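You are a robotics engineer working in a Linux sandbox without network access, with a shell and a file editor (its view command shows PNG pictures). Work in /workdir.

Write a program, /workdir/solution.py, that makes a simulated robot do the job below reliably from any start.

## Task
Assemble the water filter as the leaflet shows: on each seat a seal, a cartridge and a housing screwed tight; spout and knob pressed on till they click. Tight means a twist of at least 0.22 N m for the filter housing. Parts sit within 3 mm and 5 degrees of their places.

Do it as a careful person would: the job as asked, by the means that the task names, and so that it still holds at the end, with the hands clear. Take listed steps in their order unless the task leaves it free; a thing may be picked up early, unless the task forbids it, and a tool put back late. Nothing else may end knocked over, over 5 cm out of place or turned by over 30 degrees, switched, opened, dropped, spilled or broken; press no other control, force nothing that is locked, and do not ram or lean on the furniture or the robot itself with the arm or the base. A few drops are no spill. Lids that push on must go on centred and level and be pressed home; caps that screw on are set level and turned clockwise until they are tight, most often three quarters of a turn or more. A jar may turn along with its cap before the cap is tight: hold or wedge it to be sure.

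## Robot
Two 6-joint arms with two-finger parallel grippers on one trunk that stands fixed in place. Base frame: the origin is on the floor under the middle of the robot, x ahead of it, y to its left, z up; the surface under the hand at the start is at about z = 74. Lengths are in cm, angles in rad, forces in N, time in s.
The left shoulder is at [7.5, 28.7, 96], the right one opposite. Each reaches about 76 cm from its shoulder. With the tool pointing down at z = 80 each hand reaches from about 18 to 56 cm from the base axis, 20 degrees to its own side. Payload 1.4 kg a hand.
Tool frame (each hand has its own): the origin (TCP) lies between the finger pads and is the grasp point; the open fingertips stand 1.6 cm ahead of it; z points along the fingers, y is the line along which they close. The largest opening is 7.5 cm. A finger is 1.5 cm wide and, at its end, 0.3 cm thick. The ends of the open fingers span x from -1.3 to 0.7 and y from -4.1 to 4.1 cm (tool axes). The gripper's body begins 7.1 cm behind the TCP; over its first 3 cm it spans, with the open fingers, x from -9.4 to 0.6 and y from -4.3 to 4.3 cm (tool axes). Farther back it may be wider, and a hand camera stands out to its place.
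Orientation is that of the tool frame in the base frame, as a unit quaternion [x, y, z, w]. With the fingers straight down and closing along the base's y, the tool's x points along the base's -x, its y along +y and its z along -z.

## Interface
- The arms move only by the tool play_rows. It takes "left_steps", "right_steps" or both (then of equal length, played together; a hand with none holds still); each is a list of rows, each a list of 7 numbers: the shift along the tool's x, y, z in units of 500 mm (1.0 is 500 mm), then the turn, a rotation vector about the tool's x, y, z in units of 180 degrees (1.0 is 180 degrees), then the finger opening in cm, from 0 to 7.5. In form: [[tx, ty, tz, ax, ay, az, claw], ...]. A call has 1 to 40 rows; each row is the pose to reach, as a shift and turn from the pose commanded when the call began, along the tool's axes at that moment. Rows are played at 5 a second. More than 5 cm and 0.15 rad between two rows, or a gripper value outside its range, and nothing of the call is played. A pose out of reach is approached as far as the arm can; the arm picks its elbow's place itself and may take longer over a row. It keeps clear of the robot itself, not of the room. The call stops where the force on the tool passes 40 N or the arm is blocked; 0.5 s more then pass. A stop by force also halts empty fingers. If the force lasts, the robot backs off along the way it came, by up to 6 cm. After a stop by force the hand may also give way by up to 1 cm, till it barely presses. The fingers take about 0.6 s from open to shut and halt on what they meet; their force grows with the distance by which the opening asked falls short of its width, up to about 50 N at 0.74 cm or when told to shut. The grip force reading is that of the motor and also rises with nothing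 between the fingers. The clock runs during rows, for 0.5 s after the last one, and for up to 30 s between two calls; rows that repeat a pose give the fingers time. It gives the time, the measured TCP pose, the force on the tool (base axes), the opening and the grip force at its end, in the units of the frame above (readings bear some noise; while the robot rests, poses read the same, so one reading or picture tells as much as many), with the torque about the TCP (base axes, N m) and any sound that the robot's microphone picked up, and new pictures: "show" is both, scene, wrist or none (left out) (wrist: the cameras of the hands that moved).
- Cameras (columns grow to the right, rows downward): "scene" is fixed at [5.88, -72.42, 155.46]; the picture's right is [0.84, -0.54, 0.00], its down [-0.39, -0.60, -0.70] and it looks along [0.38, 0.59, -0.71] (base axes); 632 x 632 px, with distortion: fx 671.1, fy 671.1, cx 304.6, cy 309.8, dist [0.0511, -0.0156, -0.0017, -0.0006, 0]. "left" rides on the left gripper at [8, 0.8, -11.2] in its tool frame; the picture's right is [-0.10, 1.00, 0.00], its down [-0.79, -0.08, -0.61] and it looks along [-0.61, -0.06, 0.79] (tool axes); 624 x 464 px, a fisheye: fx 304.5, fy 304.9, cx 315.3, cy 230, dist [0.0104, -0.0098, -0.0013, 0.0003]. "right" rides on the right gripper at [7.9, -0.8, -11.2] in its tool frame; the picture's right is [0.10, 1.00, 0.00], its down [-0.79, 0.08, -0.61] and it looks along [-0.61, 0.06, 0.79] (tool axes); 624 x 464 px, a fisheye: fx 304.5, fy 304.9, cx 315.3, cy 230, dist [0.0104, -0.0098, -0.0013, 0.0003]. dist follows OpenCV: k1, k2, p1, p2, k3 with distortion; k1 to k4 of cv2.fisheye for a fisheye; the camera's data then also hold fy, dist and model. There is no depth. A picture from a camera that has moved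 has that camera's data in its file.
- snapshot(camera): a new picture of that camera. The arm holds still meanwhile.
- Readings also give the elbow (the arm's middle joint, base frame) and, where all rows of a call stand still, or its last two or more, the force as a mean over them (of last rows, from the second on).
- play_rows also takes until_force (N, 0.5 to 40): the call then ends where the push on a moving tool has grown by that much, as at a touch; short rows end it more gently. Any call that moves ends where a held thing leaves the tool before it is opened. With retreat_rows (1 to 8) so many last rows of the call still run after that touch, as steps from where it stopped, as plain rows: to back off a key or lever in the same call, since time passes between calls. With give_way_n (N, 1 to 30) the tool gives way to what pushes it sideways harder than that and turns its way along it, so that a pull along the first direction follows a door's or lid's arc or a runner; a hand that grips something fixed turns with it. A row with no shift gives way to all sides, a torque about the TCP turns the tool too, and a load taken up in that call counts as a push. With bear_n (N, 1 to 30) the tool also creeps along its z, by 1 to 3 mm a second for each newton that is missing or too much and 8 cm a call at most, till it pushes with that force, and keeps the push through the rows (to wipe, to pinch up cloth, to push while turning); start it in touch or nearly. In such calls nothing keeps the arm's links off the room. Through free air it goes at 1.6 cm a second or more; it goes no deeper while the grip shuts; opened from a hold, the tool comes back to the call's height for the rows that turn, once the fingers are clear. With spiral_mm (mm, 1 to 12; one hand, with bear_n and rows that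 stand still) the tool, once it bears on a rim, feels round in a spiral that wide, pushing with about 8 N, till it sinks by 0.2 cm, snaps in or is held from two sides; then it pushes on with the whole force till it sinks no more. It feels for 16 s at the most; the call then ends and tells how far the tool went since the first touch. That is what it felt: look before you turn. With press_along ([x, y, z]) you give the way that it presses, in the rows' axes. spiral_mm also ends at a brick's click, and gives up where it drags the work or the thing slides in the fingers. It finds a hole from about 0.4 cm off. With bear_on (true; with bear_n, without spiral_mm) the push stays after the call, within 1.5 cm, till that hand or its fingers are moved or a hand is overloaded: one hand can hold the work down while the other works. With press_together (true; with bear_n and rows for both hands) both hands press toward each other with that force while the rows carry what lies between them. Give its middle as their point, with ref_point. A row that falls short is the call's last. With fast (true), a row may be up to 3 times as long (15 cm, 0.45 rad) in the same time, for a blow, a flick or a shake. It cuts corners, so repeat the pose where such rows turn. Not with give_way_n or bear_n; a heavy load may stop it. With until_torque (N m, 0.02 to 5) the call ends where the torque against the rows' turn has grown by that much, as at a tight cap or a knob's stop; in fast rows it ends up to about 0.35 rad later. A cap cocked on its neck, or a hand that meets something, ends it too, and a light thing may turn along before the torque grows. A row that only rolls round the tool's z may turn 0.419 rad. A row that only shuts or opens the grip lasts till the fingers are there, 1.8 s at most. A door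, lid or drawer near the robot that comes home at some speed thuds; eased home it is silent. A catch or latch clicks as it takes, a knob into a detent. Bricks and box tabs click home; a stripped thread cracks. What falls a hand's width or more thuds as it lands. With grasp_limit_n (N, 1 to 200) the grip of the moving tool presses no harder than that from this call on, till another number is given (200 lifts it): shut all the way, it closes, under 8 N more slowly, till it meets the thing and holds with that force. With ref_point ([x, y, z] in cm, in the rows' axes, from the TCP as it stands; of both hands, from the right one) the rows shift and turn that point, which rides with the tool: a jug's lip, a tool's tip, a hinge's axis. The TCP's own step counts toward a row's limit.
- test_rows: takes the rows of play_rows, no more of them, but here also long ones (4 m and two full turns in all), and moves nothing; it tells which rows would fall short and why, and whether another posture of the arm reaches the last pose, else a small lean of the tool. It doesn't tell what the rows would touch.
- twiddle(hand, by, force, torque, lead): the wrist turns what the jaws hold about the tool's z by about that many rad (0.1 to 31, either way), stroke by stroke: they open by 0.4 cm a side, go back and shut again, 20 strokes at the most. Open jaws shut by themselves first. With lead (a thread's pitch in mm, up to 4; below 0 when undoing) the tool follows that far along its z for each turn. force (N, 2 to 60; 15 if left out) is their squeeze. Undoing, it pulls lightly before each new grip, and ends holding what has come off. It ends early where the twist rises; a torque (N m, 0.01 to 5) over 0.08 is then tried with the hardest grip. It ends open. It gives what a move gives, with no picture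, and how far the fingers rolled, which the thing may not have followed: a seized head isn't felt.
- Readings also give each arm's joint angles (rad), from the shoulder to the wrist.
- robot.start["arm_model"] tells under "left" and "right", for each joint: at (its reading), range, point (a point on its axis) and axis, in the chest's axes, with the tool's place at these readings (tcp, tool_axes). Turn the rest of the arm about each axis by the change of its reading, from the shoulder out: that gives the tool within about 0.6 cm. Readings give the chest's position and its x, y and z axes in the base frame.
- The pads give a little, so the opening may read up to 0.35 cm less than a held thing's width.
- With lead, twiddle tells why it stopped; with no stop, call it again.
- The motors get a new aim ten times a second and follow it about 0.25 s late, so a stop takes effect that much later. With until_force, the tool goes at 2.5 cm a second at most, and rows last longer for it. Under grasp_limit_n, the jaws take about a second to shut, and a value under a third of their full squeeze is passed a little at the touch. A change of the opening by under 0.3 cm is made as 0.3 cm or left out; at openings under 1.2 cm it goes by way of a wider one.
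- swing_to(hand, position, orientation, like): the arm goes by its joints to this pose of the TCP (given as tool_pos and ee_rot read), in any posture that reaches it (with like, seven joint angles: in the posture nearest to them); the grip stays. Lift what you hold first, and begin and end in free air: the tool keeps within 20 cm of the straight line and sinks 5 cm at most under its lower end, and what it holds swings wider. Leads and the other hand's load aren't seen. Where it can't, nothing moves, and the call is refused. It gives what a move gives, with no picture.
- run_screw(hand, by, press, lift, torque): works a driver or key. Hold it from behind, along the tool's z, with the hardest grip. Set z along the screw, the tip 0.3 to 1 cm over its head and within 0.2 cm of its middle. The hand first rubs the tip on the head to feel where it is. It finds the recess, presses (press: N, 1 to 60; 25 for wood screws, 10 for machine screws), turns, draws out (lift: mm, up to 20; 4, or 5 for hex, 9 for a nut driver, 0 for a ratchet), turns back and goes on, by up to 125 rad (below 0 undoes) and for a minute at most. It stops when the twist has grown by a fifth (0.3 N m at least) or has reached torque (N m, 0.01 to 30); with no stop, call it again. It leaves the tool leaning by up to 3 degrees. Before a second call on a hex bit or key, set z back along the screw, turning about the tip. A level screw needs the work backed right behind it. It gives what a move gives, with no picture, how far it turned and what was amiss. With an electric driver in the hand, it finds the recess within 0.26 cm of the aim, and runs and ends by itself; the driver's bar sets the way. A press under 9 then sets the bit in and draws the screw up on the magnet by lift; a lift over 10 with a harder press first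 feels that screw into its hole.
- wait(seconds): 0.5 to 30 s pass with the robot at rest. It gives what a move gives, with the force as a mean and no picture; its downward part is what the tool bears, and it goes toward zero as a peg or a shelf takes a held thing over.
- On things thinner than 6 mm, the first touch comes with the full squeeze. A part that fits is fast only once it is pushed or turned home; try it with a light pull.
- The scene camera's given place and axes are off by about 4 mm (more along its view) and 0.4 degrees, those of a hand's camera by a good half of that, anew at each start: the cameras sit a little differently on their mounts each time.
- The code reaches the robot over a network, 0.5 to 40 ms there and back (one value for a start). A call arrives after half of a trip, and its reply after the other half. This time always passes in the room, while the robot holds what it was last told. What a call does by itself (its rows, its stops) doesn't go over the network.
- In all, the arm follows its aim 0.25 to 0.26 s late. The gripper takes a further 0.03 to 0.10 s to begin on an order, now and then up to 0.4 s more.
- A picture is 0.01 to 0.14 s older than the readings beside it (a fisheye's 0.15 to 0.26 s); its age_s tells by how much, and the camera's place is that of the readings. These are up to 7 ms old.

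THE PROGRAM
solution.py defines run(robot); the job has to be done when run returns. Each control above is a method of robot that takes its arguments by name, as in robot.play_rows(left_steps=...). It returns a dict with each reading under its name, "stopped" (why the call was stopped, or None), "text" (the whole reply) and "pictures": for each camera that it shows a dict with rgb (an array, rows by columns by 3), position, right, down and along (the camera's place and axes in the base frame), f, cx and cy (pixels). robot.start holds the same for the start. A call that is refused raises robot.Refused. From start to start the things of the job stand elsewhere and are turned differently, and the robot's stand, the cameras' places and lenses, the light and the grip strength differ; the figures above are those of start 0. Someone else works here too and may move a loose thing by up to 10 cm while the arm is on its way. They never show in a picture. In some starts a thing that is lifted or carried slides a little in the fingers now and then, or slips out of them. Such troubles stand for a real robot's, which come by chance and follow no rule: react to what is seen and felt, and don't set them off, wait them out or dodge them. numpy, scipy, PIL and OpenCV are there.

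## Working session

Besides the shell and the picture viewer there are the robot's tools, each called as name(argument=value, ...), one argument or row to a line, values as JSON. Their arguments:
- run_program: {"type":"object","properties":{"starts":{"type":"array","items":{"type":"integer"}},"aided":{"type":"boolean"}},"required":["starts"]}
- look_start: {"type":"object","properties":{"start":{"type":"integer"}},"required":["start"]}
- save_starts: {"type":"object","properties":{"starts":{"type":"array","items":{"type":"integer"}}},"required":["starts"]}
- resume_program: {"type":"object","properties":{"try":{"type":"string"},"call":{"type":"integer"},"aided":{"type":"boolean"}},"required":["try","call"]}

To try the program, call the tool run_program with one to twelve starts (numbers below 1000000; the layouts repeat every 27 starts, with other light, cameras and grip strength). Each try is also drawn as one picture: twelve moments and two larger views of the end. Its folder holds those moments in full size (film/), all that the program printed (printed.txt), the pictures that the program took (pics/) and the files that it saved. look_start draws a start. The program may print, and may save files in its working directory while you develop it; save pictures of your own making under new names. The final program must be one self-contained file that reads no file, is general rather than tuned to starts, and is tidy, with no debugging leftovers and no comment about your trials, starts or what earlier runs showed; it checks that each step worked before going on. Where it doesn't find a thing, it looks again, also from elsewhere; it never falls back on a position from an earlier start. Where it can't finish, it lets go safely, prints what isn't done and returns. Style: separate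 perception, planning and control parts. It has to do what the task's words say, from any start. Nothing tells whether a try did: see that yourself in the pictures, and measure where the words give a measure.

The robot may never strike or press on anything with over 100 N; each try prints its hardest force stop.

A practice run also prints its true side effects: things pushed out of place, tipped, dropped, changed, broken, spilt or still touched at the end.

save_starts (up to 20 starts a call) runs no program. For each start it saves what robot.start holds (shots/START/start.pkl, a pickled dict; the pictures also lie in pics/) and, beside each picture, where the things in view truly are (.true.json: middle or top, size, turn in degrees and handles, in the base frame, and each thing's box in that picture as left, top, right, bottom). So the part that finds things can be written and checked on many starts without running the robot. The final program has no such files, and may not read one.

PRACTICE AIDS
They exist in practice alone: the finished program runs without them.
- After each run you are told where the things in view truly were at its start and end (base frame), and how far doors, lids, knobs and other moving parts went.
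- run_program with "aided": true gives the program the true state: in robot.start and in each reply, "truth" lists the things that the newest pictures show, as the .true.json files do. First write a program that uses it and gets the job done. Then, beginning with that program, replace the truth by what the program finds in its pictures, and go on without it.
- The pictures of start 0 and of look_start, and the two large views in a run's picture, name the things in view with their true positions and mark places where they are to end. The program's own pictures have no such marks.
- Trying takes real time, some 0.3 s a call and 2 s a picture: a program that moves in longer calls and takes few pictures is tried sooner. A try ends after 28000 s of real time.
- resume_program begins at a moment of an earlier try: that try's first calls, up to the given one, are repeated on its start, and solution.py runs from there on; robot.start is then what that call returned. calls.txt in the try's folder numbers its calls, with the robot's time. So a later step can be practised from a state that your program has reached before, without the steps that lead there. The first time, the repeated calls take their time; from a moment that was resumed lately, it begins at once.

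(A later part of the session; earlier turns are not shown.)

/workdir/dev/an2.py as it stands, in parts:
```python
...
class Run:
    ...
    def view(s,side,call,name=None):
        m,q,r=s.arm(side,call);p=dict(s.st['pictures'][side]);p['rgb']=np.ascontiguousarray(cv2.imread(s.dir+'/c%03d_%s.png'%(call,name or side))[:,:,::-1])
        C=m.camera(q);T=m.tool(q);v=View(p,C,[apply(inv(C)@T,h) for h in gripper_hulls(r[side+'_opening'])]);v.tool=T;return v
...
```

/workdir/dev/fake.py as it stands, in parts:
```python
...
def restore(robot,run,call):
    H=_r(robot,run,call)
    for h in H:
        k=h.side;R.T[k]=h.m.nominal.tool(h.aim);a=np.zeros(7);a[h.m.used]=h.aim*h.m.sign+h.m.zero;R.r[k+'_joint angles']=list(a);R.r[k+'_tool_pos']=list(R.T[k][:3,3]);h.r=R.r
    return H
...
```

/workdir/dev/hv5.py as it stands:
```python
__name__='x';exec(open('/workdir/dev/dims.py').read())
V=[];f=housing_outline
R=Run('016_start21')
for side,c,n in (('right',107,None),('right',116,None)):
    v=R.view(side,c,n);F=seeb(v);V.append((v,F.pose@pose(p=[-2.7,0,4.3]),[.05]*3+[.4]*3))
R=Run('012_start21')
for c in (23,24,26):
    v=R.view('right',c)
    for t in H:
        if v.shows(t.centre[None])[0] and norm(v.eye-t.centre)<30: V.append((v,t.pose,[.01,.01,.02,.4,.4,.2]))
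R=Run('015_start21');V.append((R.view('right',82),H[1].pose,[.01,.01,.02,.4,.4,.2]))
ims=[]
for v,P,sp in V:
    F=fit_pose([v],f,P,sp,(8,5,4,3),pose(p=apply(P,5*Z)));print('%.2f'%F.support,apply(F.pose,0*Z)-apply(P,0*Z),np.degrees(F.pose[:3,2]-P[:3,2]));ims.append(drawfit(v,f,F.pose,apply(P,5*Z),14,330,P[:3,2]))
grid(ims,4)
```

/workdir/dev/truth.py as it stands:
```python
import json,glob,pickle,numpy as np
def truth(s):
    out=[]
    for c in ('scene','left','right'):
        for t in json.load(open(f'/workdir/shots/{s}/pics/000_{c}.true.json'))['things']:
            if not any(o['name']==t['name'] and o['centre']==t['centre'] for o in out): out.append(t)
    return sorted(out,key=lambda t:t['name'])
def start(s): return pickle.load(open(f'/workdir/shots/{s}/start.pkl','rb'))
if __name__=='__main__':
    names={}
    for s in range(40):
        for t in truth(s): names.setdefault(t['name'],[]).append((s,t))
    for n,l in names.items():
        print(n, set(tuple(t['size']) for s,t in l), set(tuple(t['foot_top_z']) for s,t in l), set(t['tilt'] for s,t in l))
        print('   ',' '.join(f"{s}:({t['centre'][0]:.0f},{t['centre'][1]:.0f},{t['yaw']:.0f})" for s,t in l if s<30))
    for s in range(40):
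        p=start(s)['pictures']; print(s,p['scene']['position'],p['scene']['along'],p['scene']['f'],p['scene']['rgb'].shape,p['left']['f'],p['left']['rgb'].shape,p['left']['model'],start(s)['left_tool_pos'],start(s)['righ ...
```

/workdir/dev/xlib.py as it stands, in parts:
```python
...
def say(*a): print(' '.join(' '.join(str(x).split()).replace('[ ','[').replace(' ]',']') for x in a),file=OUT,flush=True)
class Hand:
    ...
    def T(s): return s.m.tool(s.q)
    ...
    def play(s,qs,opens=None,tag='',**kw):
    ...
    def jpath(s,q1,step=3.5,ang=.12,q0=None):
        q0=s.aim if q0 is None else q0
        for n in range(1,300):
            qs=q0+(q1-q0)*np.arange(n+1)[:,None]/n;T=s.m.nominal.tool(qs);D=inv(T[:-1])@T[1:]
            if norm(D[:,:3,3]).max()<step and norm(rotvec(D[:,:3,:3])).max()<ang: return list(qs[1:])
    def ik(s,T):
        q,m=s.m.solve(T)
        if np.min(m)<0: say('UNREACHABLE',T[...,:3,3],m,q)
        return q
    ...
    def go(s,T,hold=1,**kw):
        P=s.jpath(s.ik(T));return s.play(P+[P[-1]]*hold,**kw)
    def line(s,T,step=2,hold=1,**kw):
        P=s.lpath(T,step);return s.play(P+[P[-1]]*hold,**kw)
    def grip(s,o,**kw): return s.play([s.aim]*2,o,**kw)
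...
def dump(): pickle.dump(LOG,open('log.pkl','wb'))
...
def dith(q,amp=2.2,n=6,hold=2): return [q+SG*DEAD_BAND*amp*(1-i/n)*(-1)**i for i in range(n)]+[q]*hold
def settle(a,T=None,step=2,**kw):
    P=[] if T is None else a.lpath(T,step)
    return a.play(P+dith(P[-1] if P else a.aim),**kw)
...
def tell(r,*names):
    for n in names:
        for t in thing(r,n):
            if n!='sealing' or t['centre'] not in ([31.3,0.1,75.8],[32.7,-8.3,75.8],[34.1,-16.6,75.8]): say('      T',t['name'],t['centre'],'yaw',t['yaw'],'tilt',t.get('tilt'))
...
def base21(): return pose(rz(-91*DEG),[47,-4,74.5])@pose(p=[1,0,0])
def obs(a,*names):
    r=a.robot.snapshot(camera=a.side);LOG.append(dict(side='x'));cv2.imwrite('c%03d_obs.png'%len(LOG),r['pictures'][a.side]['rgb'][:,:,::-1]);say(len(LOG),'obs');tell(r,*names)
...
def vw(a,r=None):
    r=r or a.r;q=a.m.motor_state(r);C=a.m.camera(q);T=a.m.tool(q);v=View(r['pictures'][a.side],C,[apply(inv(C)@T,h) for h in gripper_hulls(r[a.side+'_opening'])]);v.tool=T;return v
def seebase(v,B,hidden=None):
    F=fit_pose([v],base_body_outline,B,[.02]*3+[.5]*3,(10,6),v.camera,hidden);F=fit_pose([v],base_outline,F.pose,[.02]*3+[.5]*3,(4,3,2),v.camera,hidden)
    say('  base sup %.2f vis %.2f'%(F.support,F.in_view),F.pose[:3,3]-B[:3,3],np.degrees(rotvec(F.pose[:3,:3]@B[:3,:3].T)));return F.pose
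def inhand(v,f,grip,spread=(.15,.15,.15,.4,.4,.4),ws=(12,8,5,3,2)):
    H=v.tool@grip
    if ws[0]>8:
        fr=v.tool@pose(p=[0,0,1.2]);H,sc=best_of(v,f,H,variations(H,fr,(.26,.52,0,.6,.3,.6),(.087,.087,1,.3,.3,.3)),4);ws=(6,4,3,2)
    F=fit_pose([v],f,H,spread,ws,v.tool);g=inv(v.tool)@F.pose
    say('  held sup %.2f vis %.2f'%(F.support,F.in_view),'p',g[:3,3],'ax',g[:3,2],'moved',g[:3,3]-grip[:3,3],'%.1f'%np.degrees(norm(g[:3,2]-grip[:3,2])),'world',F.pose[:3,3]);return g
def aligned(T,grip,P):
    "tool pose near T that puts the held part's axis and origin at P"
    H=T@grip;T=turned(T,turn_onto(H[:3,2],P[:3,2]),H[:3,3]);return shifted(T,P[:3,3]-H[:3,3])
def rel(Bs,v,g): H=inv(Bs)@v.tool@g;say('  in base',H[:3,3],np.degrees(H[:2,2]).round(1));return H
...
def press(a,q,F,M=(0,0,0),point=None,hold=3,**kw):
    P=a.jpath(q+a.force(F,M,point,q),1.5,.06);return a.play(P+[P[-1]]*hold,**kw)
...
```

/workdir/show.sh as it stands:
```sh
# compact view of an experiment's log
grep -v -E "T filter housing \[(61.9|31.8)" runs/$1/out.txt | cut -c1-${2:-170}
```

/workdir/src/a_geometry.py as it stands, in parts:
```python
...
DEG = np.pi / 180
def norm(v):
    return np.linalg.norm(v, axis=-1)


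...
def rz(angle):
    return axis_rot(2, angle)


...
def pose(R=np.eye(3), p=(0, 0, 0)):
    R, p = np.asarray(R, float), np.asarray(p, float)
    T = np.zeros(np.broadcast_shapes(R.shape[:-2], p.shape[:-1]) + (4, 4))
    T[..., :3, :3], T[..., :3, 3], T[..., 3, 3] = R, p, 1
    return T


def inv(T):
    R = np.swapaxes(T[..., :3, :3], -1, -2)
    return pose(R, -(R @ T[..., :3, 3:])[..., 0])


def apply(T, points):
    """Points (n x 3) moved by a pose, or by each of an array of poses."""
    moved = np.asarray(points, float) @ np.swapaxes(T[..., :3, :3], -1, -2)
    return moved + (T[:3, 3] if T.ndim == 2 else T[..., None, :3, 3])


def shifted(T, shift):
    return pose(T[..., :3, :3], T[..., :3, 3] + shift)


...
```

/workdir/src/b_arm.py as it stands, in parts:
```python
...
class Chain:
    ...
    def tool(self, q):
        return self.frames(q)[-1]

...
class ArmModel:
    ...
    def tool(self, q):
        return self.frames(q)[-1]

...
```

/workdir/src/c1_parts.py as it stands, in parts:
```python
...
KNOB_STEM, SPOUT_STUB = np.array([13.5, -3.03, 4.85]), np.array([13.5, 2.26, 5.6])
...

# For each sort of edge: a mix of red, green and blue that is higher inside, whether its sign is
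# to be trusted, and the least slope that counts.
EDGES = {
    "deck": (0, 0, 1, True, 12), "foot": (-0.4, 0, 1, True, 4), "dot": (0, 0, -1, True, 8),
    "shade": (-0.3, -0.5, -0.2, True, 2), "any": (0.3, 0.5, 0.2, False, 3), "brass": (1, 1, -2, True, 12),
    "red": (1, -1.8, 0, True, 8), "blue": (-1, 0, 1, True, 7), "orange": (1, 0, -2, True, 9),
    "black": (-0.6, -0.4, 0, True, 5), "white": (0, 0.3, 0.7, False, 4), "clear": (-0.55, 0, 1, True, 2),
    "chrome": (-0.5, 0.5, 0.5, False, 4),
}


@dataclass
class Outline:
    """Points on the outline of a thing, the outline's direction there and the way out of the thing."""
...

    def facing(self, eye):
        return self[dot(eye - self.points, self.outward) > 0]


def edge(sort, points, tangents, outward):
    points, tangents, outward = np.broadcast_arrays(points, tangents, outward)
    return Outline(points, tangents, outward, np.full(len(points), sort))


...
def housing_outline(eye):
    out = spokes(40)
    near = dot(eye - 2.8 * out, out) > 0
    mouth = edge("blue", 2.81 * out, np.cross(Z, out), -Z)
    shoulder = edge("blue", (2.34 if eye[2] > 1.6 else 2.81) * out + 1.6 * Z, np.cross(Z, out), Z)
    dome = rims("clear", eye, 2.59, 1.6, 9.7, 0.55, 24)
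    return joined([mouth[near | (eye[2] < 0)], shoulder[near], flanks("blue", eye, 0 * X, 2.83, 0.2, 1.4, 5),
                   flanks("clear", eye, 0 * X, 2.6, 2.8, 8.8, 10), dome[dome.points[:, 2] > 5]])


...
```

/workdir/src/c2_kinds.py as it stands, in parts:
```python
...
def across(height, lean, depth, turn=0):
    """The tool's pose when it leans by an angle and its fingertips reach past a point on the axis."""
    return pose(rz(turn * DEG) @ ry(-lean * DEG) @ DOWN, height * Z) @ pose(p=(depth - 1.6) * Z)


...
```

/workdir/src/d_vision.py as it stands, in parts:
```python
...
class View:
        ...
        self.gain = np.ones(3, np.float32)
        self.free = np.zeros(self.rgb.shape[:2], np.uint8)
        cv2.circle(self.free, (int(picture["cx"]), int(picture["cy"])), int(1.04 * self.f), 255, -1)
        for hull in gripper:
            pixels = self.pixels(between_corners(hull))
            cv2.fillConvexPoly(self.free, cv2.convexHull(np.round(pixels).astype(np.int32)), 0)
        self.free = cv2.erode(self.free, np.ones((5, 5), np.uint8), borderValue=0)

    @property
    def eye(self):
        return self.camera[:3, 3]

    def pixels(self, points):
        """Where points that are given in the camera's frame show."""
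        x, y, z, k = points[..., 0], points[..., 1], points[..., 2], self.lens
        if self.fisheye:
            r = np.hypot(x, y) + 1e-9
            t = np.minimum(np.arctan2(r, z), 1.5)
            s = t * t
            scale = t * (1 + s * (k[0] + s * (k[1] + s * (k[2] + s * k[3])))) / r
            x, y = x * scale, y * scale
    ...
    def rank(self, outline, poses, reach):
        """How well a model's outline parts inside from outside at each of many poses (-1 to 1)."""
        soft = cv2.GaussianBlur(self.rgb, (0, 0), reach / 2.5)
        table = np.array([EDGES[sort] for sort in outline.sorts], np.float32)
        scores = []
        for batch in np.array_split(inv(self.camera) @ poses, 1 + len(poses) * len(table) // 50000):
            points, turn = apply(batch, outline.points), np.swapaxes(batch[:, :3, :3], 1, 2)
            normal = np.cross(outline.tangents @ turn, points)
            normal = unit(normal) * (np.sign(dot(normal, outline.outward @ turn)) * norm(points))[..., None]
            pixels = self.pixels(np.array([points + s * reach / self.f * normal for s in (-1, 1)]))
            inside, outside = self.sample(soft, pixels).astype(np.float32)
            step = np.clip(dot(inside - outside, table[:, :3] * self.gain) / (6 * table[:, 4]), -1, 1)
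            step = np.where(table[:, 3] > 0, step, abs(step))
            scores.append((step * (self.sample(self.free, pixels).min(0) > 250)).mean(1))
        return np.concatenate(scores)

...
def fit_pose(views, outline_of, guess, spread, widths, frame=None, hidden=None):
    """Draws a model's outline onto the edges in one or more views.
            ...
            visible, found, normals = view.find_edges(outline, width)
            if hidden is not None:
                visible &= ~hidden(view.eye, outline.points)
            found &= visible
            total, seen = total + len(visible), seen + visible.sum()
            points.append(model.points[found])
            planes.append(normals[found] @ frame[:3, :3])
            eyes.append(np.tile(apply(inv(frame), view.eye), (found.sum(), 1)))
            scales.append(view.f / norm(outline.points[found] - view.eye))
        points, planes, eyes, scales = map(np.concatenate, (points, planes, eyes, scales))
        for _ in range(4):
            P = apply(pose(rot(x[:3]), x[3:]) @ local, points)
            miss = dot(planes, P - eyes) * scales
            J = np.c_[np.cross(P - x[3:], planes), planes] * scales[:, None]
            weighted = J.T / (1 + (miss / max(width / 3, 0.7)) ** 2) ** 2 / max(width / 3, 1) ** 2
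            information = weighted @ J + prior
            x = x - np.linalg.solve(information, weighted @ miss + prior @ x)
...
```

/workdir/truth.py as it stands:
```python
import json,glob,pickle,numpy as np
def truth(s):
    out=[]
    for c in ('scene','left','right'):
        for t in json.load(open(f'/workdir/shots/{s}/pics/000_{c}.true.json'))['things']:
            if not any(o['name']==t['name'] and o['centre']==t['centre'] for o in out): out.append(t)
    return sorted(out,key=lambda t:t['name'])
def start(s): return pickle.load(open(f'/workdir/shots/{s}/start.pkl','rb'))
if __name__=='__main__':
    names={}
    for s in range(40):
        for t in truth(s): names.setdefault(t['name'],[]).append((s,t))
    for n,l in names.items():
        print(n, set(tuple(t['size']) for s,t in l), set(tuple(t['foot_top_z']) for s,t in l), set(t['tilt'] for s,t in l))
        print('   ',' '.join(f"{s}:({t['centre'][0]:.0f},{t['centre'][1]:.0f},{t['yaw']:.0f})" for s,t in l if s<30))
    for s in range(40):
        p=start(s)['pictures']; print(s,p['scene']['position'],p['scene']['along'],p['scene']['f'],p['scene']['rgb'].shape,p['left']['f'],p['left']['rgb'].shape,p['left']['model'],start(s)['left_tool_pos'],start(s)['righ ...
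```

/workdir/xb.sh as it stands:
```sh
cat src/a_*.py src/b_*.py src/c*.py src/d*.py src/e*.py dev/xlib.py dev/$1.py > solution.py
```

View /workdir/v/a.png

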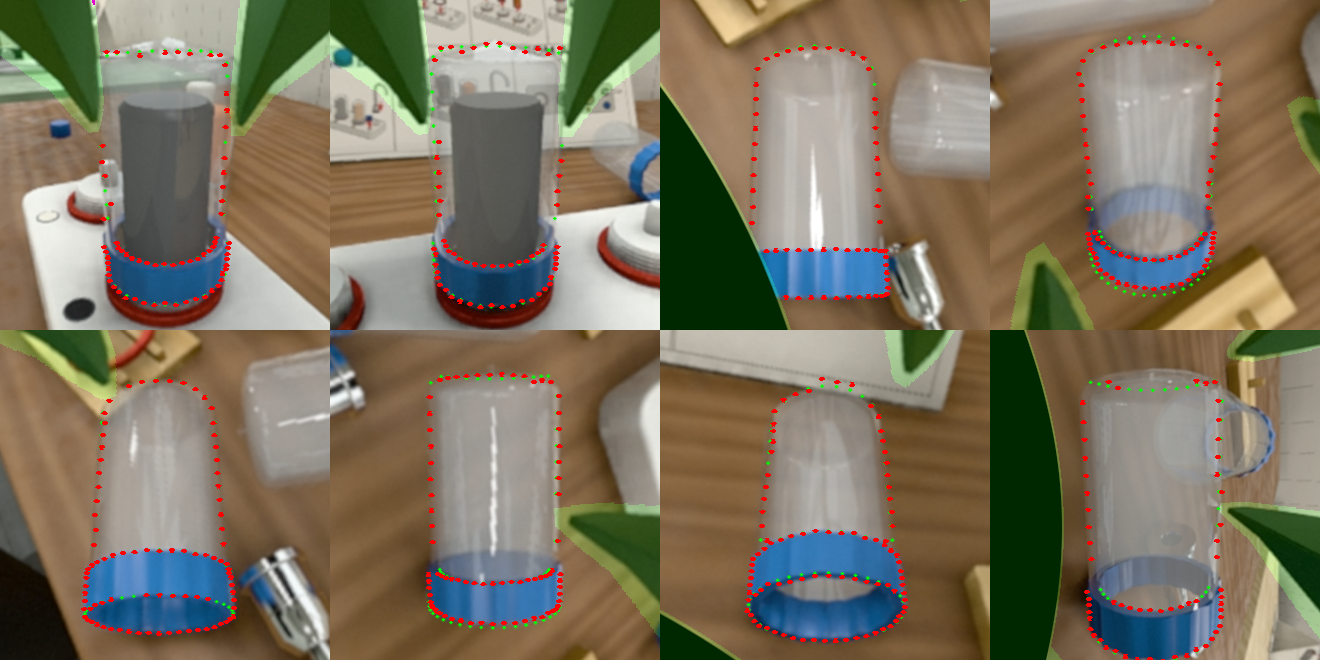

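```bash
cd /workdir
python3 - <<'E'
p='/workdir/src/c1_parts.py';s=open(p).read()
a=s.index('# For each sort of edge');b=s.index('@dataclass\nclass Outline')
s=s[:a]+'''# For each sort of edge: a mix of red, green and blue that is higher inside, whether its sign is
# to be trusted, the least slope that counts and how far off (pixels) it may be found.
EDGES = {
    "deck": (0, 0, 1, True, 12, 1), "foot": (-0.4, 0, 1, True, 4, 1), "dot": (0, 0, -1, True, 8, 1),
    "shade": (-0.3, -0.5, -0.2, True, 2, 1), "any": (0.3, 0.5, 0.2, False, 3, 1), "brass": (1, 1, -2, True, 12, 1),
    "red": (1, -1.8, 0, True, 8, 1), "blue": (-1, 0, 1, True, 7, 1), "orange": (1, 0, -2, True, 9, 1),
    "black": (-0.6, -0.4, 0, True, 5, 1), "white": (0, 0.3, 0.7, False, 4, 1), "clear": (-0.55, 0, 1, True, 2, 2),
    "collar": (-1, 0, 1, True, 5, 3.5), "chrome": (-0.5, 0.5, 0.5, False, 4, 1.3),
}


'''+s[b:]
s=s.replace('''    shoulder = edge("blue", (2.34 if eye[2] > 1.6 else 2.81) * out + 1.6 * Z, np.cross(Z, out), Z)
''','''    sort, radius = ("collar", 2.6) if eye[2] > 2.5 else ("blue", 2.81)
    shoulder = edge(sort, radius * out + 1.6 * Z, np.cross(Z, out), Z)
''')
s=s.replace('''    def facing(self, eye):''','''    @property
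    def table(self):
        return np.array([EDGES[sort] for sort in self.sorts], np.float32).reshape(-1, 6)

    def facing(self, eye):''')
open(p,'w').write(s)
p='/workdir/src/d_vision.py';s=open(p).read()
s=s.replace("table = np.array([EDGES[sort] for sort in outline.sorts], np.float32)","table = outline.table")
s=s.replace("scales.append(view.f / norm(outline.points[found] - view.eye))","scales.append((view.f / norm(outline.points - view.eye) / outline.table[:, 5])[found])")
open(p,'w').write(s)
E
python3 dev/hv5.py
cat > dev/x12.py <<'E'
def run(robot):
  try:
    B=base21();L,R=restore(robot,'016_start21',117)
    R.play(R.jpath(R.q));r=R.grip(7,show='wrist');Bs=seebase(vw(R),B);P=Bs@pose(p=[-2.7,0,4.3]);P=pose(p=P[:3,3])
    G=lambda az:P@pose(rz(az*DEG))@across(7.5,45,1.3)
    arc=lambda a,b,st:R.ik(np.array([G(x) for x in np.linspace(a,b,int(abs(a-b)/st)+1)[1:]]))
    az=-20
    for stroke in range(5):
        r=R.play(list(arc(az,75,7))+dith(R.ik(G(75))),show='wrist',tag='back');az=75
        R.play([R.aim]*2,0,grasp_limit_n=12,tag='grip')
        for k in range(4):
            r=R.play(arc(az,az-25,4),tag='turn',show='wrist' if k%2 or abs(R.r['right_ft_torque'][2])>.15 else 'none');tell(r,'housing');az-=25
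        tight=abs(r['right_ft_torque'][2])>.2
        R.grip(7)
        if tight: break
    obs(L)
  finally: dump()
E
sh xb.sh x12 && python3 dev/fake.py 21 && grep -c UNREACH /tmp/fake/out.txt
```

```text
0.72 [ 0.07 -0.02 -0.16] [ 0.49  4.04 -0.14]
0.62 [ 0.08 -0.04 -0.07] [ 0.22 -1.86 -0.03]
1.00 [-0.4  -0.09 -0.12] [-0.31  0.16 -0.42]
0.89 [-0.4   0.08 -0.14] [-0.22 -0.42  0.18]
0.91 [-0.29  0.01 -0.11] [-0.54  0.27 -0.21]
0.91 [-0.35  0.21 -0.04] [-0.27 -0.51  0.27]
0.78 [-0.24 -0.08 -0.19] [-0.   -0.01  0.66]
0.55 [-0.38  0.13  0.23] [-0.36  0.18 -0.48]
fake ok 68.90000000000002 37
0
```

resume_program(
  try="016_start21",
  call=117,
  aided=true,
)

```text
start 21: the program ran to its end; ended at 354 s after 38 calls; force stops 0; side effects: none; picture: runs/017_start21/film.png
truly, at the start (base frame, cm): water filter base middle [47.0, -4.0, 77.3], turned -91.0 degrees; sealing ring middle [31.3, 0.1, 75.8], turned -81.0 degrees; white sediment cartridge middle [65.9, 25.4, 77.8], turned -91.0 degrees; sealing ring middle [32.7, -8.3, 75.8], turned -81.0 degrees; black carbon cartridge middle [42.5, 34.4, 77.8], turned 146.0 degrees; sealing ring middle [34.1, -16.6, 75.8], turned -81.0 degrees; orange mineral cartridge middle [59.8, 13.4, 77.8], turned -134.0 degrees; filter housing middle [61.9, -21.1, 76.8], turned -3.0 degrees; filter housing middle [31.8, -28.5, 76.8], turned 63.0 degrees; filter housing middle [40.7, -30.1, 76.8], turned 152.0 degrees; swivel spout middle [36.2, -41.3, 75.0], turned -3.0 degrees; tap knob middle [49.2, 34.9, 74.9], turned -170.0 degrees; seal rest middle [32.7, -8.3, 74.8], turned -81.0 degrees; spout holder middle [56.5, -34.0, 75.5], turned -90.0 degrees
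truly, at the end (base frame, cm): water filter base middle [47.0, -4.0, 77.3], turned -91.0 degrees; sealing ring middle [47.1, 6.5, 77.8], turned -79.0 degrees; white sediment cartridge middle [65.9, 25.4, 77.8], turned -91.0 degrees; sealing ring middle [47.0, -2.2, 77.8], turned -83.0 degrees; black carbon cartridge middle [47.0, -2.4, 82.9], turned 94.0 degrees; sealing ring middle [46.8, -11.1, 77.8], turned -48.0 degrees; orange mineral cartridge middle [59.8, 13.4, 77.8], turned -134.0 degrees; filter housing middle [61.9, -21.1, 76.8], turned -3.0 degrees; filter housing middle [31.8, -28.5, 76.8], turned 63.0 degrees; filter housing middle [47.0, -2.3, 83.5], turned -62.0 degrees; swivel spout middle [36.2, -41.3, 75.0], turned -3.0 degrees; seal rest middle [32.6, -8.3, 74.8], turned -80.0 degrees; spout holder middle [56.5, -34.0, 75.5], turned -90.0 degrees; leaflet middle [83.2, -9.4, 87.3], turned -97.0 degrees
```

```bash
cd /workdir && sh show.sh 017_start21 | sed 's/ p \[[^]]*\]//'
```

```text
118  r t275.8 1 dr [0.1 -0. -0.] dp [-0.03 0.06 0.16] F [-1.6 -1.5 -0.1] [0.1 -0.23 0.06] o 5.54 29.0  
119  r t277.0 2 dr [0. -0. -0.1] dp [-0.02 0. 0.13] F [-1.3 -1.4 -0.4] [0.01 0.01 0.] o 7.04 0.1  
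base sup 0.71 vis 0.79 [-0.09 -0.04 0.16] [-0. 0.18 -0.16]
120 back r t281.8 21 dr [0. 0.2 0.] dp [-0.1 -0. -0.14] F [-1.2 -0.6 -0.2] [-0.02 0. 0.02] o 7.04 0.0  
121 grip r t284.2 2 dr [-0.1 0.2 -0.] dp [-0.05 0.01 -0.13] F [-1.6 -0.7 -0.] [0. -0.07 0.08] o 5.54 11.5  
122 turn r t286.1 6 dr [-0.3 0.5 1.1] dp [-0.14 0.05 -0.08] F [1.5 -0.2 2.9] [-0.14 0.01 0.09] o 5.54 11.3  
T filter housing [47.0, -2.3, 83.8] yaw 47.0 tilt 0
123 turn r t287.8 6 dr [-0. 0.5 0.6] dp [-0.19 0.04 -0.07] F [-1.1 -0.6 0.3] [-0.03 0.09 0.1] o 5.54 12.0  
T filter housing [47.0, -2.3, 83.8] yaw 22.0 tilt 0
124 turn r t289.6 6 dr [0.2 0.7 0.7] dp [-0.19 0.07 -0.05] F [-3.6 -2.7 -0.5] [0.03 -0.11 0.06] o 5.54 12.3  
T filter housing [47.0, -2.3, 83.7] yaw -3.0 tilt 0
125 turn r t291.3 6 dr [0.5 0.7 0.8] dp [-0.15 0.18 -0.03] F [-1.8 -2.6 -0.2] [-0.14 0.01 0.05] o 5.54 11.8  
T filter housing [47.0, -2.3, 83.7] yaw -28.0 tilt 0
126  r t292.5 2 dr [0.3 0.3 0.3] dp [-0.01 0.12 0.16] F [-1.7 -2.3 0.3] [0.02 0.01 0.05] o 7.04 0.0  
127 back r t297.4 22 dr [-0.1 -0.1 0.1] dp [0.1 -0.01 0.03] F [-1.8 -1.1 -0.1] [-0.01 -0.04 -0.02] o 7.04 0.0  
128 grip r t299.4 2 dr [-0.1 0.1 0.] dp [0.04 0. 0.01] F [-0.7 -0.1 -0.3] [-0.01 0. 0.03] o 5.5 14.7  
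129 turn r t301.1 6 dr [-0.1 0.2 1.2] dp [-0.06 0.1 0.03] F [-4.6 -3.9 2.9] [0.03 -0.12 0.08] o 5.5 14.9  
T filter housing [47.0, -2.3, 83.7] yaw -51.0 tilt 0
130 turn r t303.0 6 dr [0.2 0.1 0.8] dp [-0.03 -0.03 0.1] F [-1.8 -0.9 0.1] [-0.06 -0.13 0.08] o 5.5 15.2  
T filter housing [47.0, -2.3, 83.7] yaw -76.0 tilt 0
131 turn r t304.7 6 dr [0.2 0.1 1.1] dp [-0.17 0.13 0.12] F [3. 1.7 0.] [-0.14 0.13 0.11] o 5.5 14.4  
T filter housing [47.0, -2.3, 83.7] yaw -101.0 tilt 0
132 turn r t306.5 6 dr [0.4 0.3 0.8] dp [-0.09 0.2 0.09] F [-2.5 -3.2 0.3] [-0.24 0.09 0.04] o 5.48 14.6  
T filter housing [47.0, -2.3, 83.7] yaw -126.0 tilt 0
133  r t307.6 2 dr [0.1 -0. 0.3] dp [0. 0.03 0.2] F [-2.1 -2.8 -0.4] [0. 0. 0.06] o 6.98 0.0  
134 back r t312.6 22 dr [0.2 0.2 0.1] dp [0.01 -0.01 -0.04] F [0.3 0. 0.3] [-0.01 -0.02 0.01] o 6.98 0.1  
135 grip r t315.0 2 dr [-0.1 0.2 0.2] dp [-0.04 -0.08 -0.16] F [-1.4 -0.2 -0.3] [0.08 -0.12 -0.05] o 5.54 12.5  
136 turn r t316.8 6 dr [-0.2 0.4 1.] dp [-0.17 0.01 -0.1] F [1.5 0.9 0.7] [-0.13 -0.08 0.03] o 5.56 11.8  
T filter housing [47.0, -2.3, 83.6] yaw -150.0 tilt 0
137 turn r t318.5 6 dr [-0.1 0.4 1.] dp [-0.23 0.01 -0.09] F [0.3 -0.4 -0.3] [-0.09 0.01 0.02] o 5.56 12.6  
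T filter housing [47.0, -2.3, 83.6] yaw -175.0 tilt 0
138 turn r t320.3 6 dr [0.1 0.5 1.] dp [-0.28 0.18 -0.06] F [2.3 0.2 -0.2] [0.08 -0.01 0.15] o 5.56 12.9  
T filter housing [47.0, -2.3, 83.6] yaw 160.0 tilt 0
139 turn r t322.0 6 dr [0.5 0.7 0.9] dp [-0.16 0.14 -0.05] F [-1.8 -1.3 -0.1] [-0.21 0.02 0.05] o 5.56 12.0  
T filter housing [47.0, -2.3, 83.6] yaw 135.0 tilt 0
140  r t323.0 2 dr [0.4 0.3 0.6] dp [-0.07 0.17 0.07] F [-0.5 -0.7 -0.] [0.01 0.05 0.08] o 6.96 0.1  
141 back r t327.9 22 dr [-0.1 0.1 0.1] dp [-0.08 -0.04 -0.06] F [-1.4 -0.1 -0.8] [0.01 0.01 -0.02] o 6.96 0.0  
142 grip r t330.4 2 dr [-0.2 0. 0.1] dp [-0.02 -0.02 0.07] F [-0.9 -0.3 0.] [0.02 -0.01 0.02] o 5.52 11.8  
143 turn r t332.2 6 dr [0. 0.1 1.1] dp [-0.08 -0.01 0.09] F [-0.6 -1. 0.8] [-0.19 -0.15 0.04] o 5.52 12.0  
T filter housing [47.0, -2.3, 83.6] yaw 112.0 tilt 0
144 turn r t333.9 6 dr [-0.1 0.3 1.1] dp [-0.16 0. 0.11] F [-0.5 -0.6 0.9] [-0.2 0.08 0.09] o 5.52 12.3  
T filter housing [47.0, -2.3, 83.6] yaw 87.0 tilt 0
145 turn r t335.7 6 dr [0. 0.2 1.1] dp [-0.22 0.12 0.12] F [-5.3 -5.1 -0.1] [0.1 -0.11 0.17] o 5.52 12.1  
T filter housing [47.0, -2.3, 83.5] yaw 62.0 tilt 0
146 turn r t337.4 6 dr [0.4 0.4 1.] dp [-0.1 0.12 0.15] F [-2.6 -2.7 0.3] [-0.22 0.07 0.05] o 5.52 12.0  
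T filter housing [47.0, -2.3, 83.5] yaw 36.0 tilt 0
147  r t338.6 2 dr [0.1 0.2 0.7] dp [-0.13 0.07 0.21] F [-1.4 -2.2 -0.1] [0.05 0.04 0.01] o 7.02 0.0  
148 back r t343.5 22 dr [0. -0.2 0.1] dp [-0.02 -0.11 0.03] F [-1. -0.2 0.6] [0. -0.01 -0.03] o 7.02 0.1  
149 grip r t345.5 2 dr [-0. -0.2 0.1] dp [0. -0.05 0.12] F [-1.2 -0.5 -0.1] [-0.04 0.05 -0.01] o 5.53 15.6  
150 turn r t347.2 6 dr [-0.2 0. 0.9] dp [-0.05 0.02 0.15] F [0.3 0. 1.6] [-0.16 -0.16 0.05] o 5.53 15.5  
T filter housing [47.0, -2.3, 83.5] yaw 13.0 tilt 0
151 turn r t348.9 6 dr [-0.1 0. 1.1] dp [-0.1 -0.04 0.16] F [0.4 0. 0.6] [-0.24 -0.01 0.09] o 5.53 16.0  
T filter housing [47.0, -2.3, 83.5] yaw -12.0 tilt 0
152 turn r t350.7 6 dr [0. 0. 1.4] dp [-0.21 0.12 0.2] F [3.6 2.6 -0.1] [-0.1 0.08 0.15] o 5.53 16.2  
T filter housing [47.0, -2.3, 83.5] yaw -37.0 tilt 0
153 turn r t352.5 6 dr [0.1 0.1 1.] dp [-0.1 0.12 0.19] F [-1.3 -1.5 -0.1] [-0.28 0.14 0.06] o 5.53 14.9  
T filter housing [47.0, -2.3, 83.5] yaw -62.0 tilt 0
154  r t353.6 2 dr [0.3 0. 0.7] dp [-0.07 0.09 0.19] F [-1.5 -2. -0.2] [0.02 0.02 0.09] o 7.03 0.1  
155 obs
```

```bash
cd /workdir && cat > dev/x13.py <<'E'
def run(robot):
  try:
    B=base21();L,R=restore(robot,'017_start21',155)
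    P=pose(p=apply(B,[-2.7,0,4.1])+[-.1,0,.16])
    G=lambda az:P@pose(rz(az*DEG))@across(7.5,45,1.3)
    arc=lambda a,b,st:list(R.ik(np.array([G(x) for x in np.linspace(a,b,int(abs(a-b)/st)+1)[1:]])))
    az=-25
    for stroke in range(9):
        R.play(arc(az,85,7.5)+[R.ik(G(85))],tag='back')
        R.play([R.aim]*2,0,grasp_limit_n=12,tag='grip')
        r=R.play(arc(85,-25,7),tag='turn',show='wrist',until_torque=.25);tell(r,'housing')
        if r['stopped'] or abs(r['right_ft_torque'][2])>.25: break
        R.grip(7)
    H=R.T;az=np.degrees(np.arctan2(H[1,2],H[0,2]));say('az',az)
    for k in range(6):
        if az<-35: break
        r=R.play(arc(az,az-4,2)+[R.ik(G(az-4))]*2,tag='more',show='wrist');az-=4;tell(r,'housing')
  finally: dump()
E
sh xb.sh x13 && python3 dev/fake.py 21 && grep -c UNREACH /tmp/fake/out.txt
```

```text
fake ok 83.10000000000001 39
0
```

resume_program(
  try="017_start21",
  call=155,
  aided=true,
)

```text
start 21: the program ran to its end; ended at 417 s after 25 calls; force stops 0; side effects: wf housing2 is still touched; picture: runs/018_start21/film.png
truly, at the start (base frame, cm): water filter base middle [47.0, -4.0, 77.3], turned -91.0 degrees; sealing ring middle [31.3, 0.1, 75.8], turned -81.0 degrees; white sediment cartridge middle [65.9, 25.4, 77.8], turned -91.0 degrees; sealing ring middle [32.7, -8.3, 75.8], turned -81.0 degrees; black carbon cartridge middle [42.5, 34.4, 77.8], turned 146.0 degrees; sealing ring middle [34.1, -16.6, 75.8], turned -81.0 degrees; orange mineral cartridge middle [59.8, 13.4, 77.8], turned -134.0 degrees; filter housing middle [61.9, -21.1, 76.8], turned -3.0 degrees; filter housing middle [31.8, -28.5, 76.8], turned 63.0 degrees; filter housing middle [40.7, -30.1, 76.8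], turned 152.0 degrees; swivel spout middle [36.2, -41.3, 75.0], turned -3.0 degrees; tap knob middle [49.2, 34.9, 74.9], turned -170.0 degrees; seal rest middle [32.7, -8.3, 74.8], turned -81.0 degrees; spout holder middle [56.5, -34.0, 75.5], turned -90.0 degrees
truly, at the end (base frame, cm): water filter base middle [47.0, -4.0, 77.3], turned -91.0 degrees; sealing ring middle [47.1, 6.5, 77.8], turned -79.0 degrees; white sediment cartridge middle [65.9, 25.4, 77.8], turned -91.0 degrees; sealing ring middle [47.0, -2.2, 77.8], turned -83.0 degrees; black carbon cartridge middle [47.0, -2.4, 82.9], turned 94.0 degrees; sealing ring middle [46.8, -11.1, 77.8], turned -48.0 degrees; orange mineral cartridge middle [59.8, 13.4, 77.8], turned -134.0 degrees; filter housing middle [61.9, -21.1, 76.8], turned -3.0 degrees; filter housing middle [31.8, -28.5, 76.8], turned 63.0 degrees; filter housing middle [47.0, -2.3, 83.1], turned 142.0 degrees; swivel spout middle [36.2, -41.3, 75.0], turned -3.0 degrees; seal rest middle [32.6, -8.3, 74.8], turned -80.0 degrees; spout holder middle [56.5, -34.0, 75.5], turned -90.0 degrees; leaflet middle [83.2, -9.4, 87.3], turned -97.0 degrees
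```

```bash
cd /workdir && sh show.sh 018_start21 260 | sed 's/ p \[[^]]*\]//' | grep -v -E "back|  r t"
```

```text
157 grip r t359.9 2 dr [0.2 -0.6 -0.2] dp [0.1 0.02 0.19] F [0.2 0.4 0.] [-0.08 0. -0.06] o 5.5 12.6  
158 turn r t364.2 15 dr [0.2 -0.2 0.9] dp [0.07 0.02 0.31] F [0.9 -0.5 0.1] [-0.35 0.04 0.05] o 5.48 11.7  
T filter housing [47.0, -2.3, 83.4] yaw -170.0 tilt 0
161 grip r t370.9 2 dr [0.4 -0.6 0.3] dp [0.13 0.05 0.22] F [-0.4 0.2 0.] [-0.01 0. -0.07] o 5.5 15.4  
162 turn r t375.6 15 dr [0.1 -0. 1.1] dp [-0.01 0.19 0.29] F [-0.5 -4.1 -0.6] [-0.19 0.28 0.09] o 5.48 14.9  
T filter housing [47.0, -2.3, 83.3] yaw 79.0 tilt 0
165 grip r t382.2 2 dr [0.1 -0.5 -0.] dp [0.11 0.08 0.15] F [-0.4 0.4 -0.] [-0.02 0.19 0.08] o 5.51 15.0  
166 turn r t386.2 15 dr [0.1 -0.1 1.] dp [0.13 0.04 0.22] F [-1.5 -2.2 -0.3] [-0.29 0.16 0.02] o 5.51 14.7  
T filter housing [47.0, -2.3, 83.2] yaw -31.0 tilt 0
169 grip r t392.8 2 dr [0.2 -0.6 0.1] dp [0.11 -0. 0.16] F [-0. 0.3 0.] [-0.04 -0.09 -0.01] o 5.54 14.9  
170 turn r t397.6 15 dr [0.1 -0. 0.7] dp [0.11 -0.03 0.22] F [-3.2 -3.9 -0.4] [-0.18 0.04 0.05] o 5.52 15.1  
T filter housing [47.0, -2.3, 83.1] yaw -142.0 tilt 0
173 grip r t404.4 2 dr [0.2 -0.5 -0.] dp [0.09 0.08 0.19] F [-0.2 0.6 0.] [-0.04 -0.01 -0.04] o 5.57 9.2  
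174 turn r t407.8 15 dr [0.1 -0.5 35.7] dp [0.06 -0.05 0.28] F [0.9 1.8 0.4] [0.06 0.12 -0.1] o 5.57 8.8 stopped in row 11 (right hand): the torque grew by the amount asked; the commanded pose is now the measured one 
T filter housing [47.0, -2.3, 83.1] yaw 144.0 tilt 0
az 10.750222857610977
175 more r t409.2 4 dr [0.1 -0.2 2.3] dp [-0.03 0.12 0.24] F [-1.6 -2.5 -0.2] [-0.07 0.01 0.25] o 5.57 8.8  
T filter housing [47.0, -2.3, 83.1] yaw 144.0 tilt 0
176 more r t410.5 4 dr [0.2 0.1 1.7] dp [-0.11 0.12 0.21] F [-2.1 -3.5 0.3] [0.08 0.01 0.17] o 5.56 8.6  
T filter housing [47.0, -2.3, 83.1] yaw 143.0 tilt 0
177 more r t412.4 4 dr [0.2 0.1 1.4] dp [0.02 0.11 0.24] F [-1.6 -2.4 0.4] [-0.1 0.04 0.08] o 5.52 11.0  
T filter housing [47.0, -2.3, 83.1] yaw 143.0 tilt 0
178 more r t413.8 4 dr [0.3 -0.3 1.8] dp [0.1 0.14 0.25] F [-0.3 -2.1 0.2] [0.02 0.02 0.19] o 5.47 8.9  
T filter housing [47.0, -2.3, 83.1] yaw 143.0 tilt 0
179 more r t415.1 4 dr [-0.2 -0.1 2.2] dp [0.06 0.14 0.28] F [-0.7 -3.7 0.2] [-0.18 0.14 0.19] o 5.5 9.9  
T filter housing [47.0, -2.3, 83.1] yaw 143.0 tilt 0
180 more r t416.5 4 dr [-0.2 0.5 2.4] dp [-0.05 0.14 0.29] F [-1.5 -2.9 0.5] [-0.17 0.19 0.27] o 5.54 12.6  
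T filter housing [47.0, -2.3, 83.1] yaw 142.0 tilt 0
```

```bash
cd /workdir
cat > dev/x14.py <<'E'
def run(robot):
  try:
    B=base21();L,R=restore(robot,'018_start21',180)
    P=pose(p=apply(B,[-2.7,0,3.6])+[-.1,0,.16])
    G=lambda az:P@pose(rz(az*DEG))@across(7.5,45,1.3)
    arc=lambda a,b,st:list(R.ik(np.array([G(x) for x in np.linspace(a,b,int(abs(a-b)/st)+1)[1:]])))
    az=-14
    for F in (25,200):
        R.grip(7);R.play(arc(az,50,7.5)+dith(R.ik(G(50))),tag='back');az=50
        R.play([R.aim]*2,0,grasp_limit_n=F,tag='grip')
        for k in range(5):
            r=R.play(arc(az,az-4,2)+[R.ik(G(az-4))]*2,tag='more',show='wrist');az-=4;tell(r,'housing')
    R.play(R.jpath(R.q));R.grip(7);R.line(R.m.tool(R.aim)@pose(p=-6*Z));R.go(R.view(apply(B,KNOB_STEM),30,25,75,.45))
    # knob
    f=knob_outline;p=np.array([49.2,34.9,74]);P=pose(p=p);G0=pose(rz(10*DEG),p)@across(1.15,45,.55)
    L.go(shifted(G0,17*Z),opens=4.6);settle(L,G0@pose(p=[0,0,-4]),show='wrist',tag='pre');v=vw(L)
    F=fit_pose([v],f,P,[.01]*3+[.5,.5,.2],(12,8,5,3,2));say('knob',F.pose[:3,3]-p,F.support);G0=shifted(G0,F.pose[:3,3]-p)
    settle(L,G0,1,tag='at');L.play([L.aim]*2,0,grasp_limit_n=200,tag='grip');g=inv(L.T)@F.pose
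    r=L.line(shifted(G0,4*Z),hold=2,show='wrist',tag='lift');tell(r,'knob');g=inhand(vw(L),f,g,(.05,.05,.05,.3,.3,.3),ws=(8,6,4,3,2))
    L.line(shifted(G0,17*Z));T=pose(rz(-42*DEG),apply(B,KNOB_STEM))@across(1.15,45,.55)
    at=lambda Bs,h:aligned(T,g,Bs@pose(p=[*KNOB_STEM[:2],h]))
    L.go(shifted(at(B,14),-8*X));L.line(at(B,8));Bs=B
    for h in (5.6,5.2,4.6,4.2):
        r=settle(L,at(Bs,h),1,show='wrist',tag='above');v=vw(L);Bs=seebase(v,B);g=inhand(v,f,g,(.03,.03,.03,.2,.2,.2),ws=(6,4,3,2));rel(Bs,v,g);tell(r,'knob')
    obs(R);q=L.q
    for F in (4,8,12,16,20,24):
        r=press(L,q,-F*Z,tag='press %d'%F,show='wrist');say('   z',apply(inv(Bs)@L.T@g,0*X));tell(r,'knob')
        if r['stopped']: break
    press(L,L.q,0*Z);L.grip(4.5);r=L.line(L.m.tool(L.aim)@pose(p=[0,0,-6]),show='wrist');tell(r,'knob');obs(R)
  finally: dump()
E
sh xb.sh x14 && python3 dev/fake.py 21 && grep -c UNREACH /tmp/fake/out.txt
```

```text
Traceback (most recent call last):
  File "/workdir/dev/fake.py", line 31, in <module>
    ns['run'](R);print('fake ok',R.t,R.calls)
    ~~~~~~~~~^^^
  File "solution.py", line 992, in run
    R.grip(7);R.play(arc(az,50,7.5)+dith(R.ik(G(50))),tag='back');az=50
              ~~~~~~^^^^^^^^^^^^^^^^^^^^^^^^^^^^^^^^^^^^^^^^^^^^^
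  File "solution.py", line 876, in play
    r=s.robot.play_rows(**{s.side+'_steps':np.c_[D[:,:3,3]/50,rotvec(D[:,:3,:3])/np.pi,o].tolist()},**k)
  File "/workdir/dev/fake.py", line 19, in play_rows
    assert ns['norm'](E[:,:3,3]).max()<5 and ns['norm'](ns['rotvec'](E[:,:3,:3])).max()<.15
           ^^^^^^^^^^^^^^^^^^^^^^^^^^^^^^^^^^^^^^^^^^^^^^^^^^^^^^^^^^^^^^^^^^^^^^^^^^^^^^^^
AssertionError
```

resume_program(
  try="018_start21",
  call=180,
  aided=true,
)

```text
start 21: the program crashed; ended at 432 s after 10 calls; force stops 0; side effects: none; picture: runs/019_start21/film.png
truly, at the start (base frame, cm): water filter base middle [47.0, -4.0, 77.3], turned -91.0 degrees; sealing ring middle [31.3, 0.1, 75.8], turned -81.0 degrees; white sediment cartridge middle [65.9, 25.4, 77.8], turned -91.0 degrees; sealing ring middle [32.7, -8.3, 75.8], turned -81.0 degrees; black carbon cartridge middle [42.5, 34.4, 77.8], turned 146.0 degrees; sealing ring middle [34.1, -16.6, 75.8], turned -81.0 degrees; orange mineral cartridge middle [59.8, 13.4, 77.8], turned -134.0 degrees; filter housing middle [61.9, -21.1, 76.8], turned -3.0 degrees; filter housing middle [31.8, -28.5, 76.8], turned 63.0 degrees; filter housing middle [40.7, -30.1, 76.8], turned 152.0 degrees; swivel spout middle [36.2, -41.3, 75.0], turned -3.0 degrees; tap knob middle [49.2, 34.9, 74.9], turned -170.0 degrees; seal rest middle [32.7, -8.3, 74.8], turned -81.0 degrees; spout holder middle [56.5, -34.0, 75.5], turned -90.0 degrees
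truly, at the end (base frame, cm): water filter base middle [47.0, -4.0, 77.3], turned -91.0 degrees; sealing ring middle [47.1, 6.5, 77.8], turned -79.0 degrees; white sediment cartridge middle [65.9, 25.4, 77.8], turned -91.0 degrees; sealing ring middle [47.0, -2.3, 77.8], turned -84.0 degrees; black carbon cartridge middle [47.0, -2.4, 82.9], turned 94.0 degrees; sealing ring middle [46.8, -11.1, 77.8], turned -48.0 degrees; orange mineral cartridge middle [59.8, 13.4, 77.8], turned -134.0 degrees; filter housing middle [61.9, -21.1, 76.8], turned -3.0 degrees; filter housing middle [31.8, -28.5, 76.8], turned 63.0 degrees; filter housing middle [47.0, -2.3, 83.1], turned 138.0 degrees; swivel spout middle [36.2, -41.3, 75.0], turned -3.0 degrees; tap knob middle [49.2, 34.9, 74.9], turned -170.0 degrees; seal rest middle [32.6, -8.3, 74.8], turned -80.0 degrees; spout holder middle [56.5, -34.0, 75.5], turned -90.0 degrees; leaflet middle [83.2, -9.4, 87.3], turned -97.0 degrees
Traceback (most recent call last):
  File "solution.py", line 992, in run
    R.grip(7);R.play(arc(az,50,7.5)+dith(R.ik(G(50))),tag='back');az=50
              ~~~~~~^^^^^^^^^^^^^^^^^^^^^^^^^^^^^^^^^^^^^^^^^^^^^
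  File "solution.py", line 876, in play
    r=s.robot.play_rows(**{s.side+'_steps':np.c_[D[:,:3,3]/50,rotvec(D[:,:3,:3])/np.pi,o].tolist()},**k)
Refused: row 1 steps farther than a row can; nothing moved
```

```bash
cd /workdir && sh show.sh 019_start21 260 | sed 's/ p \[[^]]*\]//; s/ world.*//' | grep -v -E "back|  [rl] t"
```

```text
183 grip r t423.2 2 dr [-0.3 -0. 0.5] dp [-0.07 -0.11 -0.1] F [-0.5 -0.3 0.5] [-0.05 0.04 0.] o 5.54 21.3  
184 more r t424.6 4 dr [-0.5 -0.1 3.2] dp [-0.13 -0.01 -0.11] F [2.4 -0.8 1.6] [-0.1 -0.05 0.35] o 5.54 21.4  
T filter housing [47.0, -2.3, 83.1] yaw 141.0 tilt 0
185 more r t425.9 4 dr [-0.2 -0.1 2.6] dp [-0.06 0.12 -0.08] F [2.8 -0.5 2.4] [0.04 0.18 0.38] o 5.53 20.9  
T filter housing [47.0, -2.3, 83.1] yaw 139.0 tilt 0
186 more r t427.8 4 dr [0.2 -0.4 2.] dp [0.09 0.24 -0.06] F [2.8 -0. 0.2] [0.07 0.09 0.32] o 5.48 21.0  
T filter housing [47.0, -2.3, 83.1] yaw 139.0 tilt 0
187 more r t429.7 4 dr [0.1 -0.5 3.3] dp [0.16 0.3 -0.06] F [3.5 -0.4 0.2] [0.04 -0.04 0.48] o 5.45 23.7  
T filter housing [47.0, -2.3, 83.1] yaw 139.0 tilt 0
188 more r t431.1 4 dr [-0.2 -0.7 4.3] dp [0.16 0.29 -0.03] F [2.4 -2.1 1.6] [0.08 -0.14 0.6] o 5.46 24.4  
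T filter housing [47.0, -2.3, 83.1] yaw 138.0 tilt 0
```

```bash
cd /workdir && sed -i "s/'018_start21',180/'019_start21',188/; s/int(abs(a-b)\/st)+1/int(abs(a-b)\/st)+2/; s/az=-14/az=30/; s/for F in (25,200)/for F in (200,)/; s/range(5)/range(6)/" dev/x14.py && sh xb.sh x14 && python3 dev/fake.py 21 && grep -c UNREACH /tmp/fake/out.txt
```

```text
fake ok 64.4 34
0
```

resume_program(
  try="019_start21",
  call=188,
  aided=true,
)

```text
start 21: the program ran to its end; ended at 495 s after 34 calls; force stops 0; side effects: none; picture: runs/020_start21/film.png
truly, at the start (base frame, cm): water filter base middle [47.0, -4.0, 77.3], turned -91.0 degrees; sealing ring middle [31.3, 0.1, 75.8], turned -81.0 degrees; white sediment cartridge middle [65.9, 25.4, 77.8], turned -91.0 degrees; sealing ring middle [32.7, -8.3, 75.8], turned -81.0 degrees; black carbon cartridge middle [42.5, 34.4, 77.8], turned 146.0 degrees; sealing ring middle [34.1, -16.6, 75.8], turned -81.0 degrees; orange mineral cartridge middle [59.8, 13.4, 77.8], turned -134.0 degrees; filter housing middle [61.9, -21.1, 76.8], turned -3.0 degrees; filter housing middle [31.8, -28.5, 76.8], turned 63.0 degrees; filter housing middle [40.7, -30.1, 76.8], turned 152.0 degrees; swivel spout middle [36.2, -41.3, 75.0], turned -3.0 degrees; tap knob middle [49.2, 34.9, 74.9], turned -170.0 degrees; seal rest middle [32.7, -8.3, 74.8], turned -81.0 degrees; spout holder middle [56.5, -34.0, 75.5], turned -90.0 degrees
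truly, at the end (base frame, cm): water filter base middle [46.1, -4.1, 77.3], turned -96.0 degrees; sealing ring middle [47.2, 6.4, 77.8], turned -84.0 degrees; white sediment cartridge middle [65.9, 25.4, 77.8], turned -91.0 degrees; sealing ring middle [46.3, -2.4, 77.8], turned -90.0 degrees; black carbon cartridge middle [46.2, -2.5, 82.9], turned 89.0 degrees; sealing ring middle [45.3, -11.2, 77.8], turned -53.0 degrees; orange mineral cartridge middle [59.8, 13.4, 77.8], turned -134.0 degrees; filter housing middle [61.9, -21.1, 76.8], turned -3.0 degrees; filter housing middle [31.8, -28.5, 76.8], turned 63.0 degrees; filter housing middle [46.3, -2.5, 83.1], turned 127.0 degrees; swivel spout middle [36.2, -41.3, 75.0], turned -3.0 degrees; tap knob middle [43.6, -18.5, 78.9], turned 137.0 degrees; seal rest middle [32.6, -8.3, 74.8], turned -80.0 degrees; spout holder middle [56.5, -34.0, 75.5], turned -90.0 degrees; leaflet middle [83.2, -9.4, 87.3], turned -97.0 degrees
```

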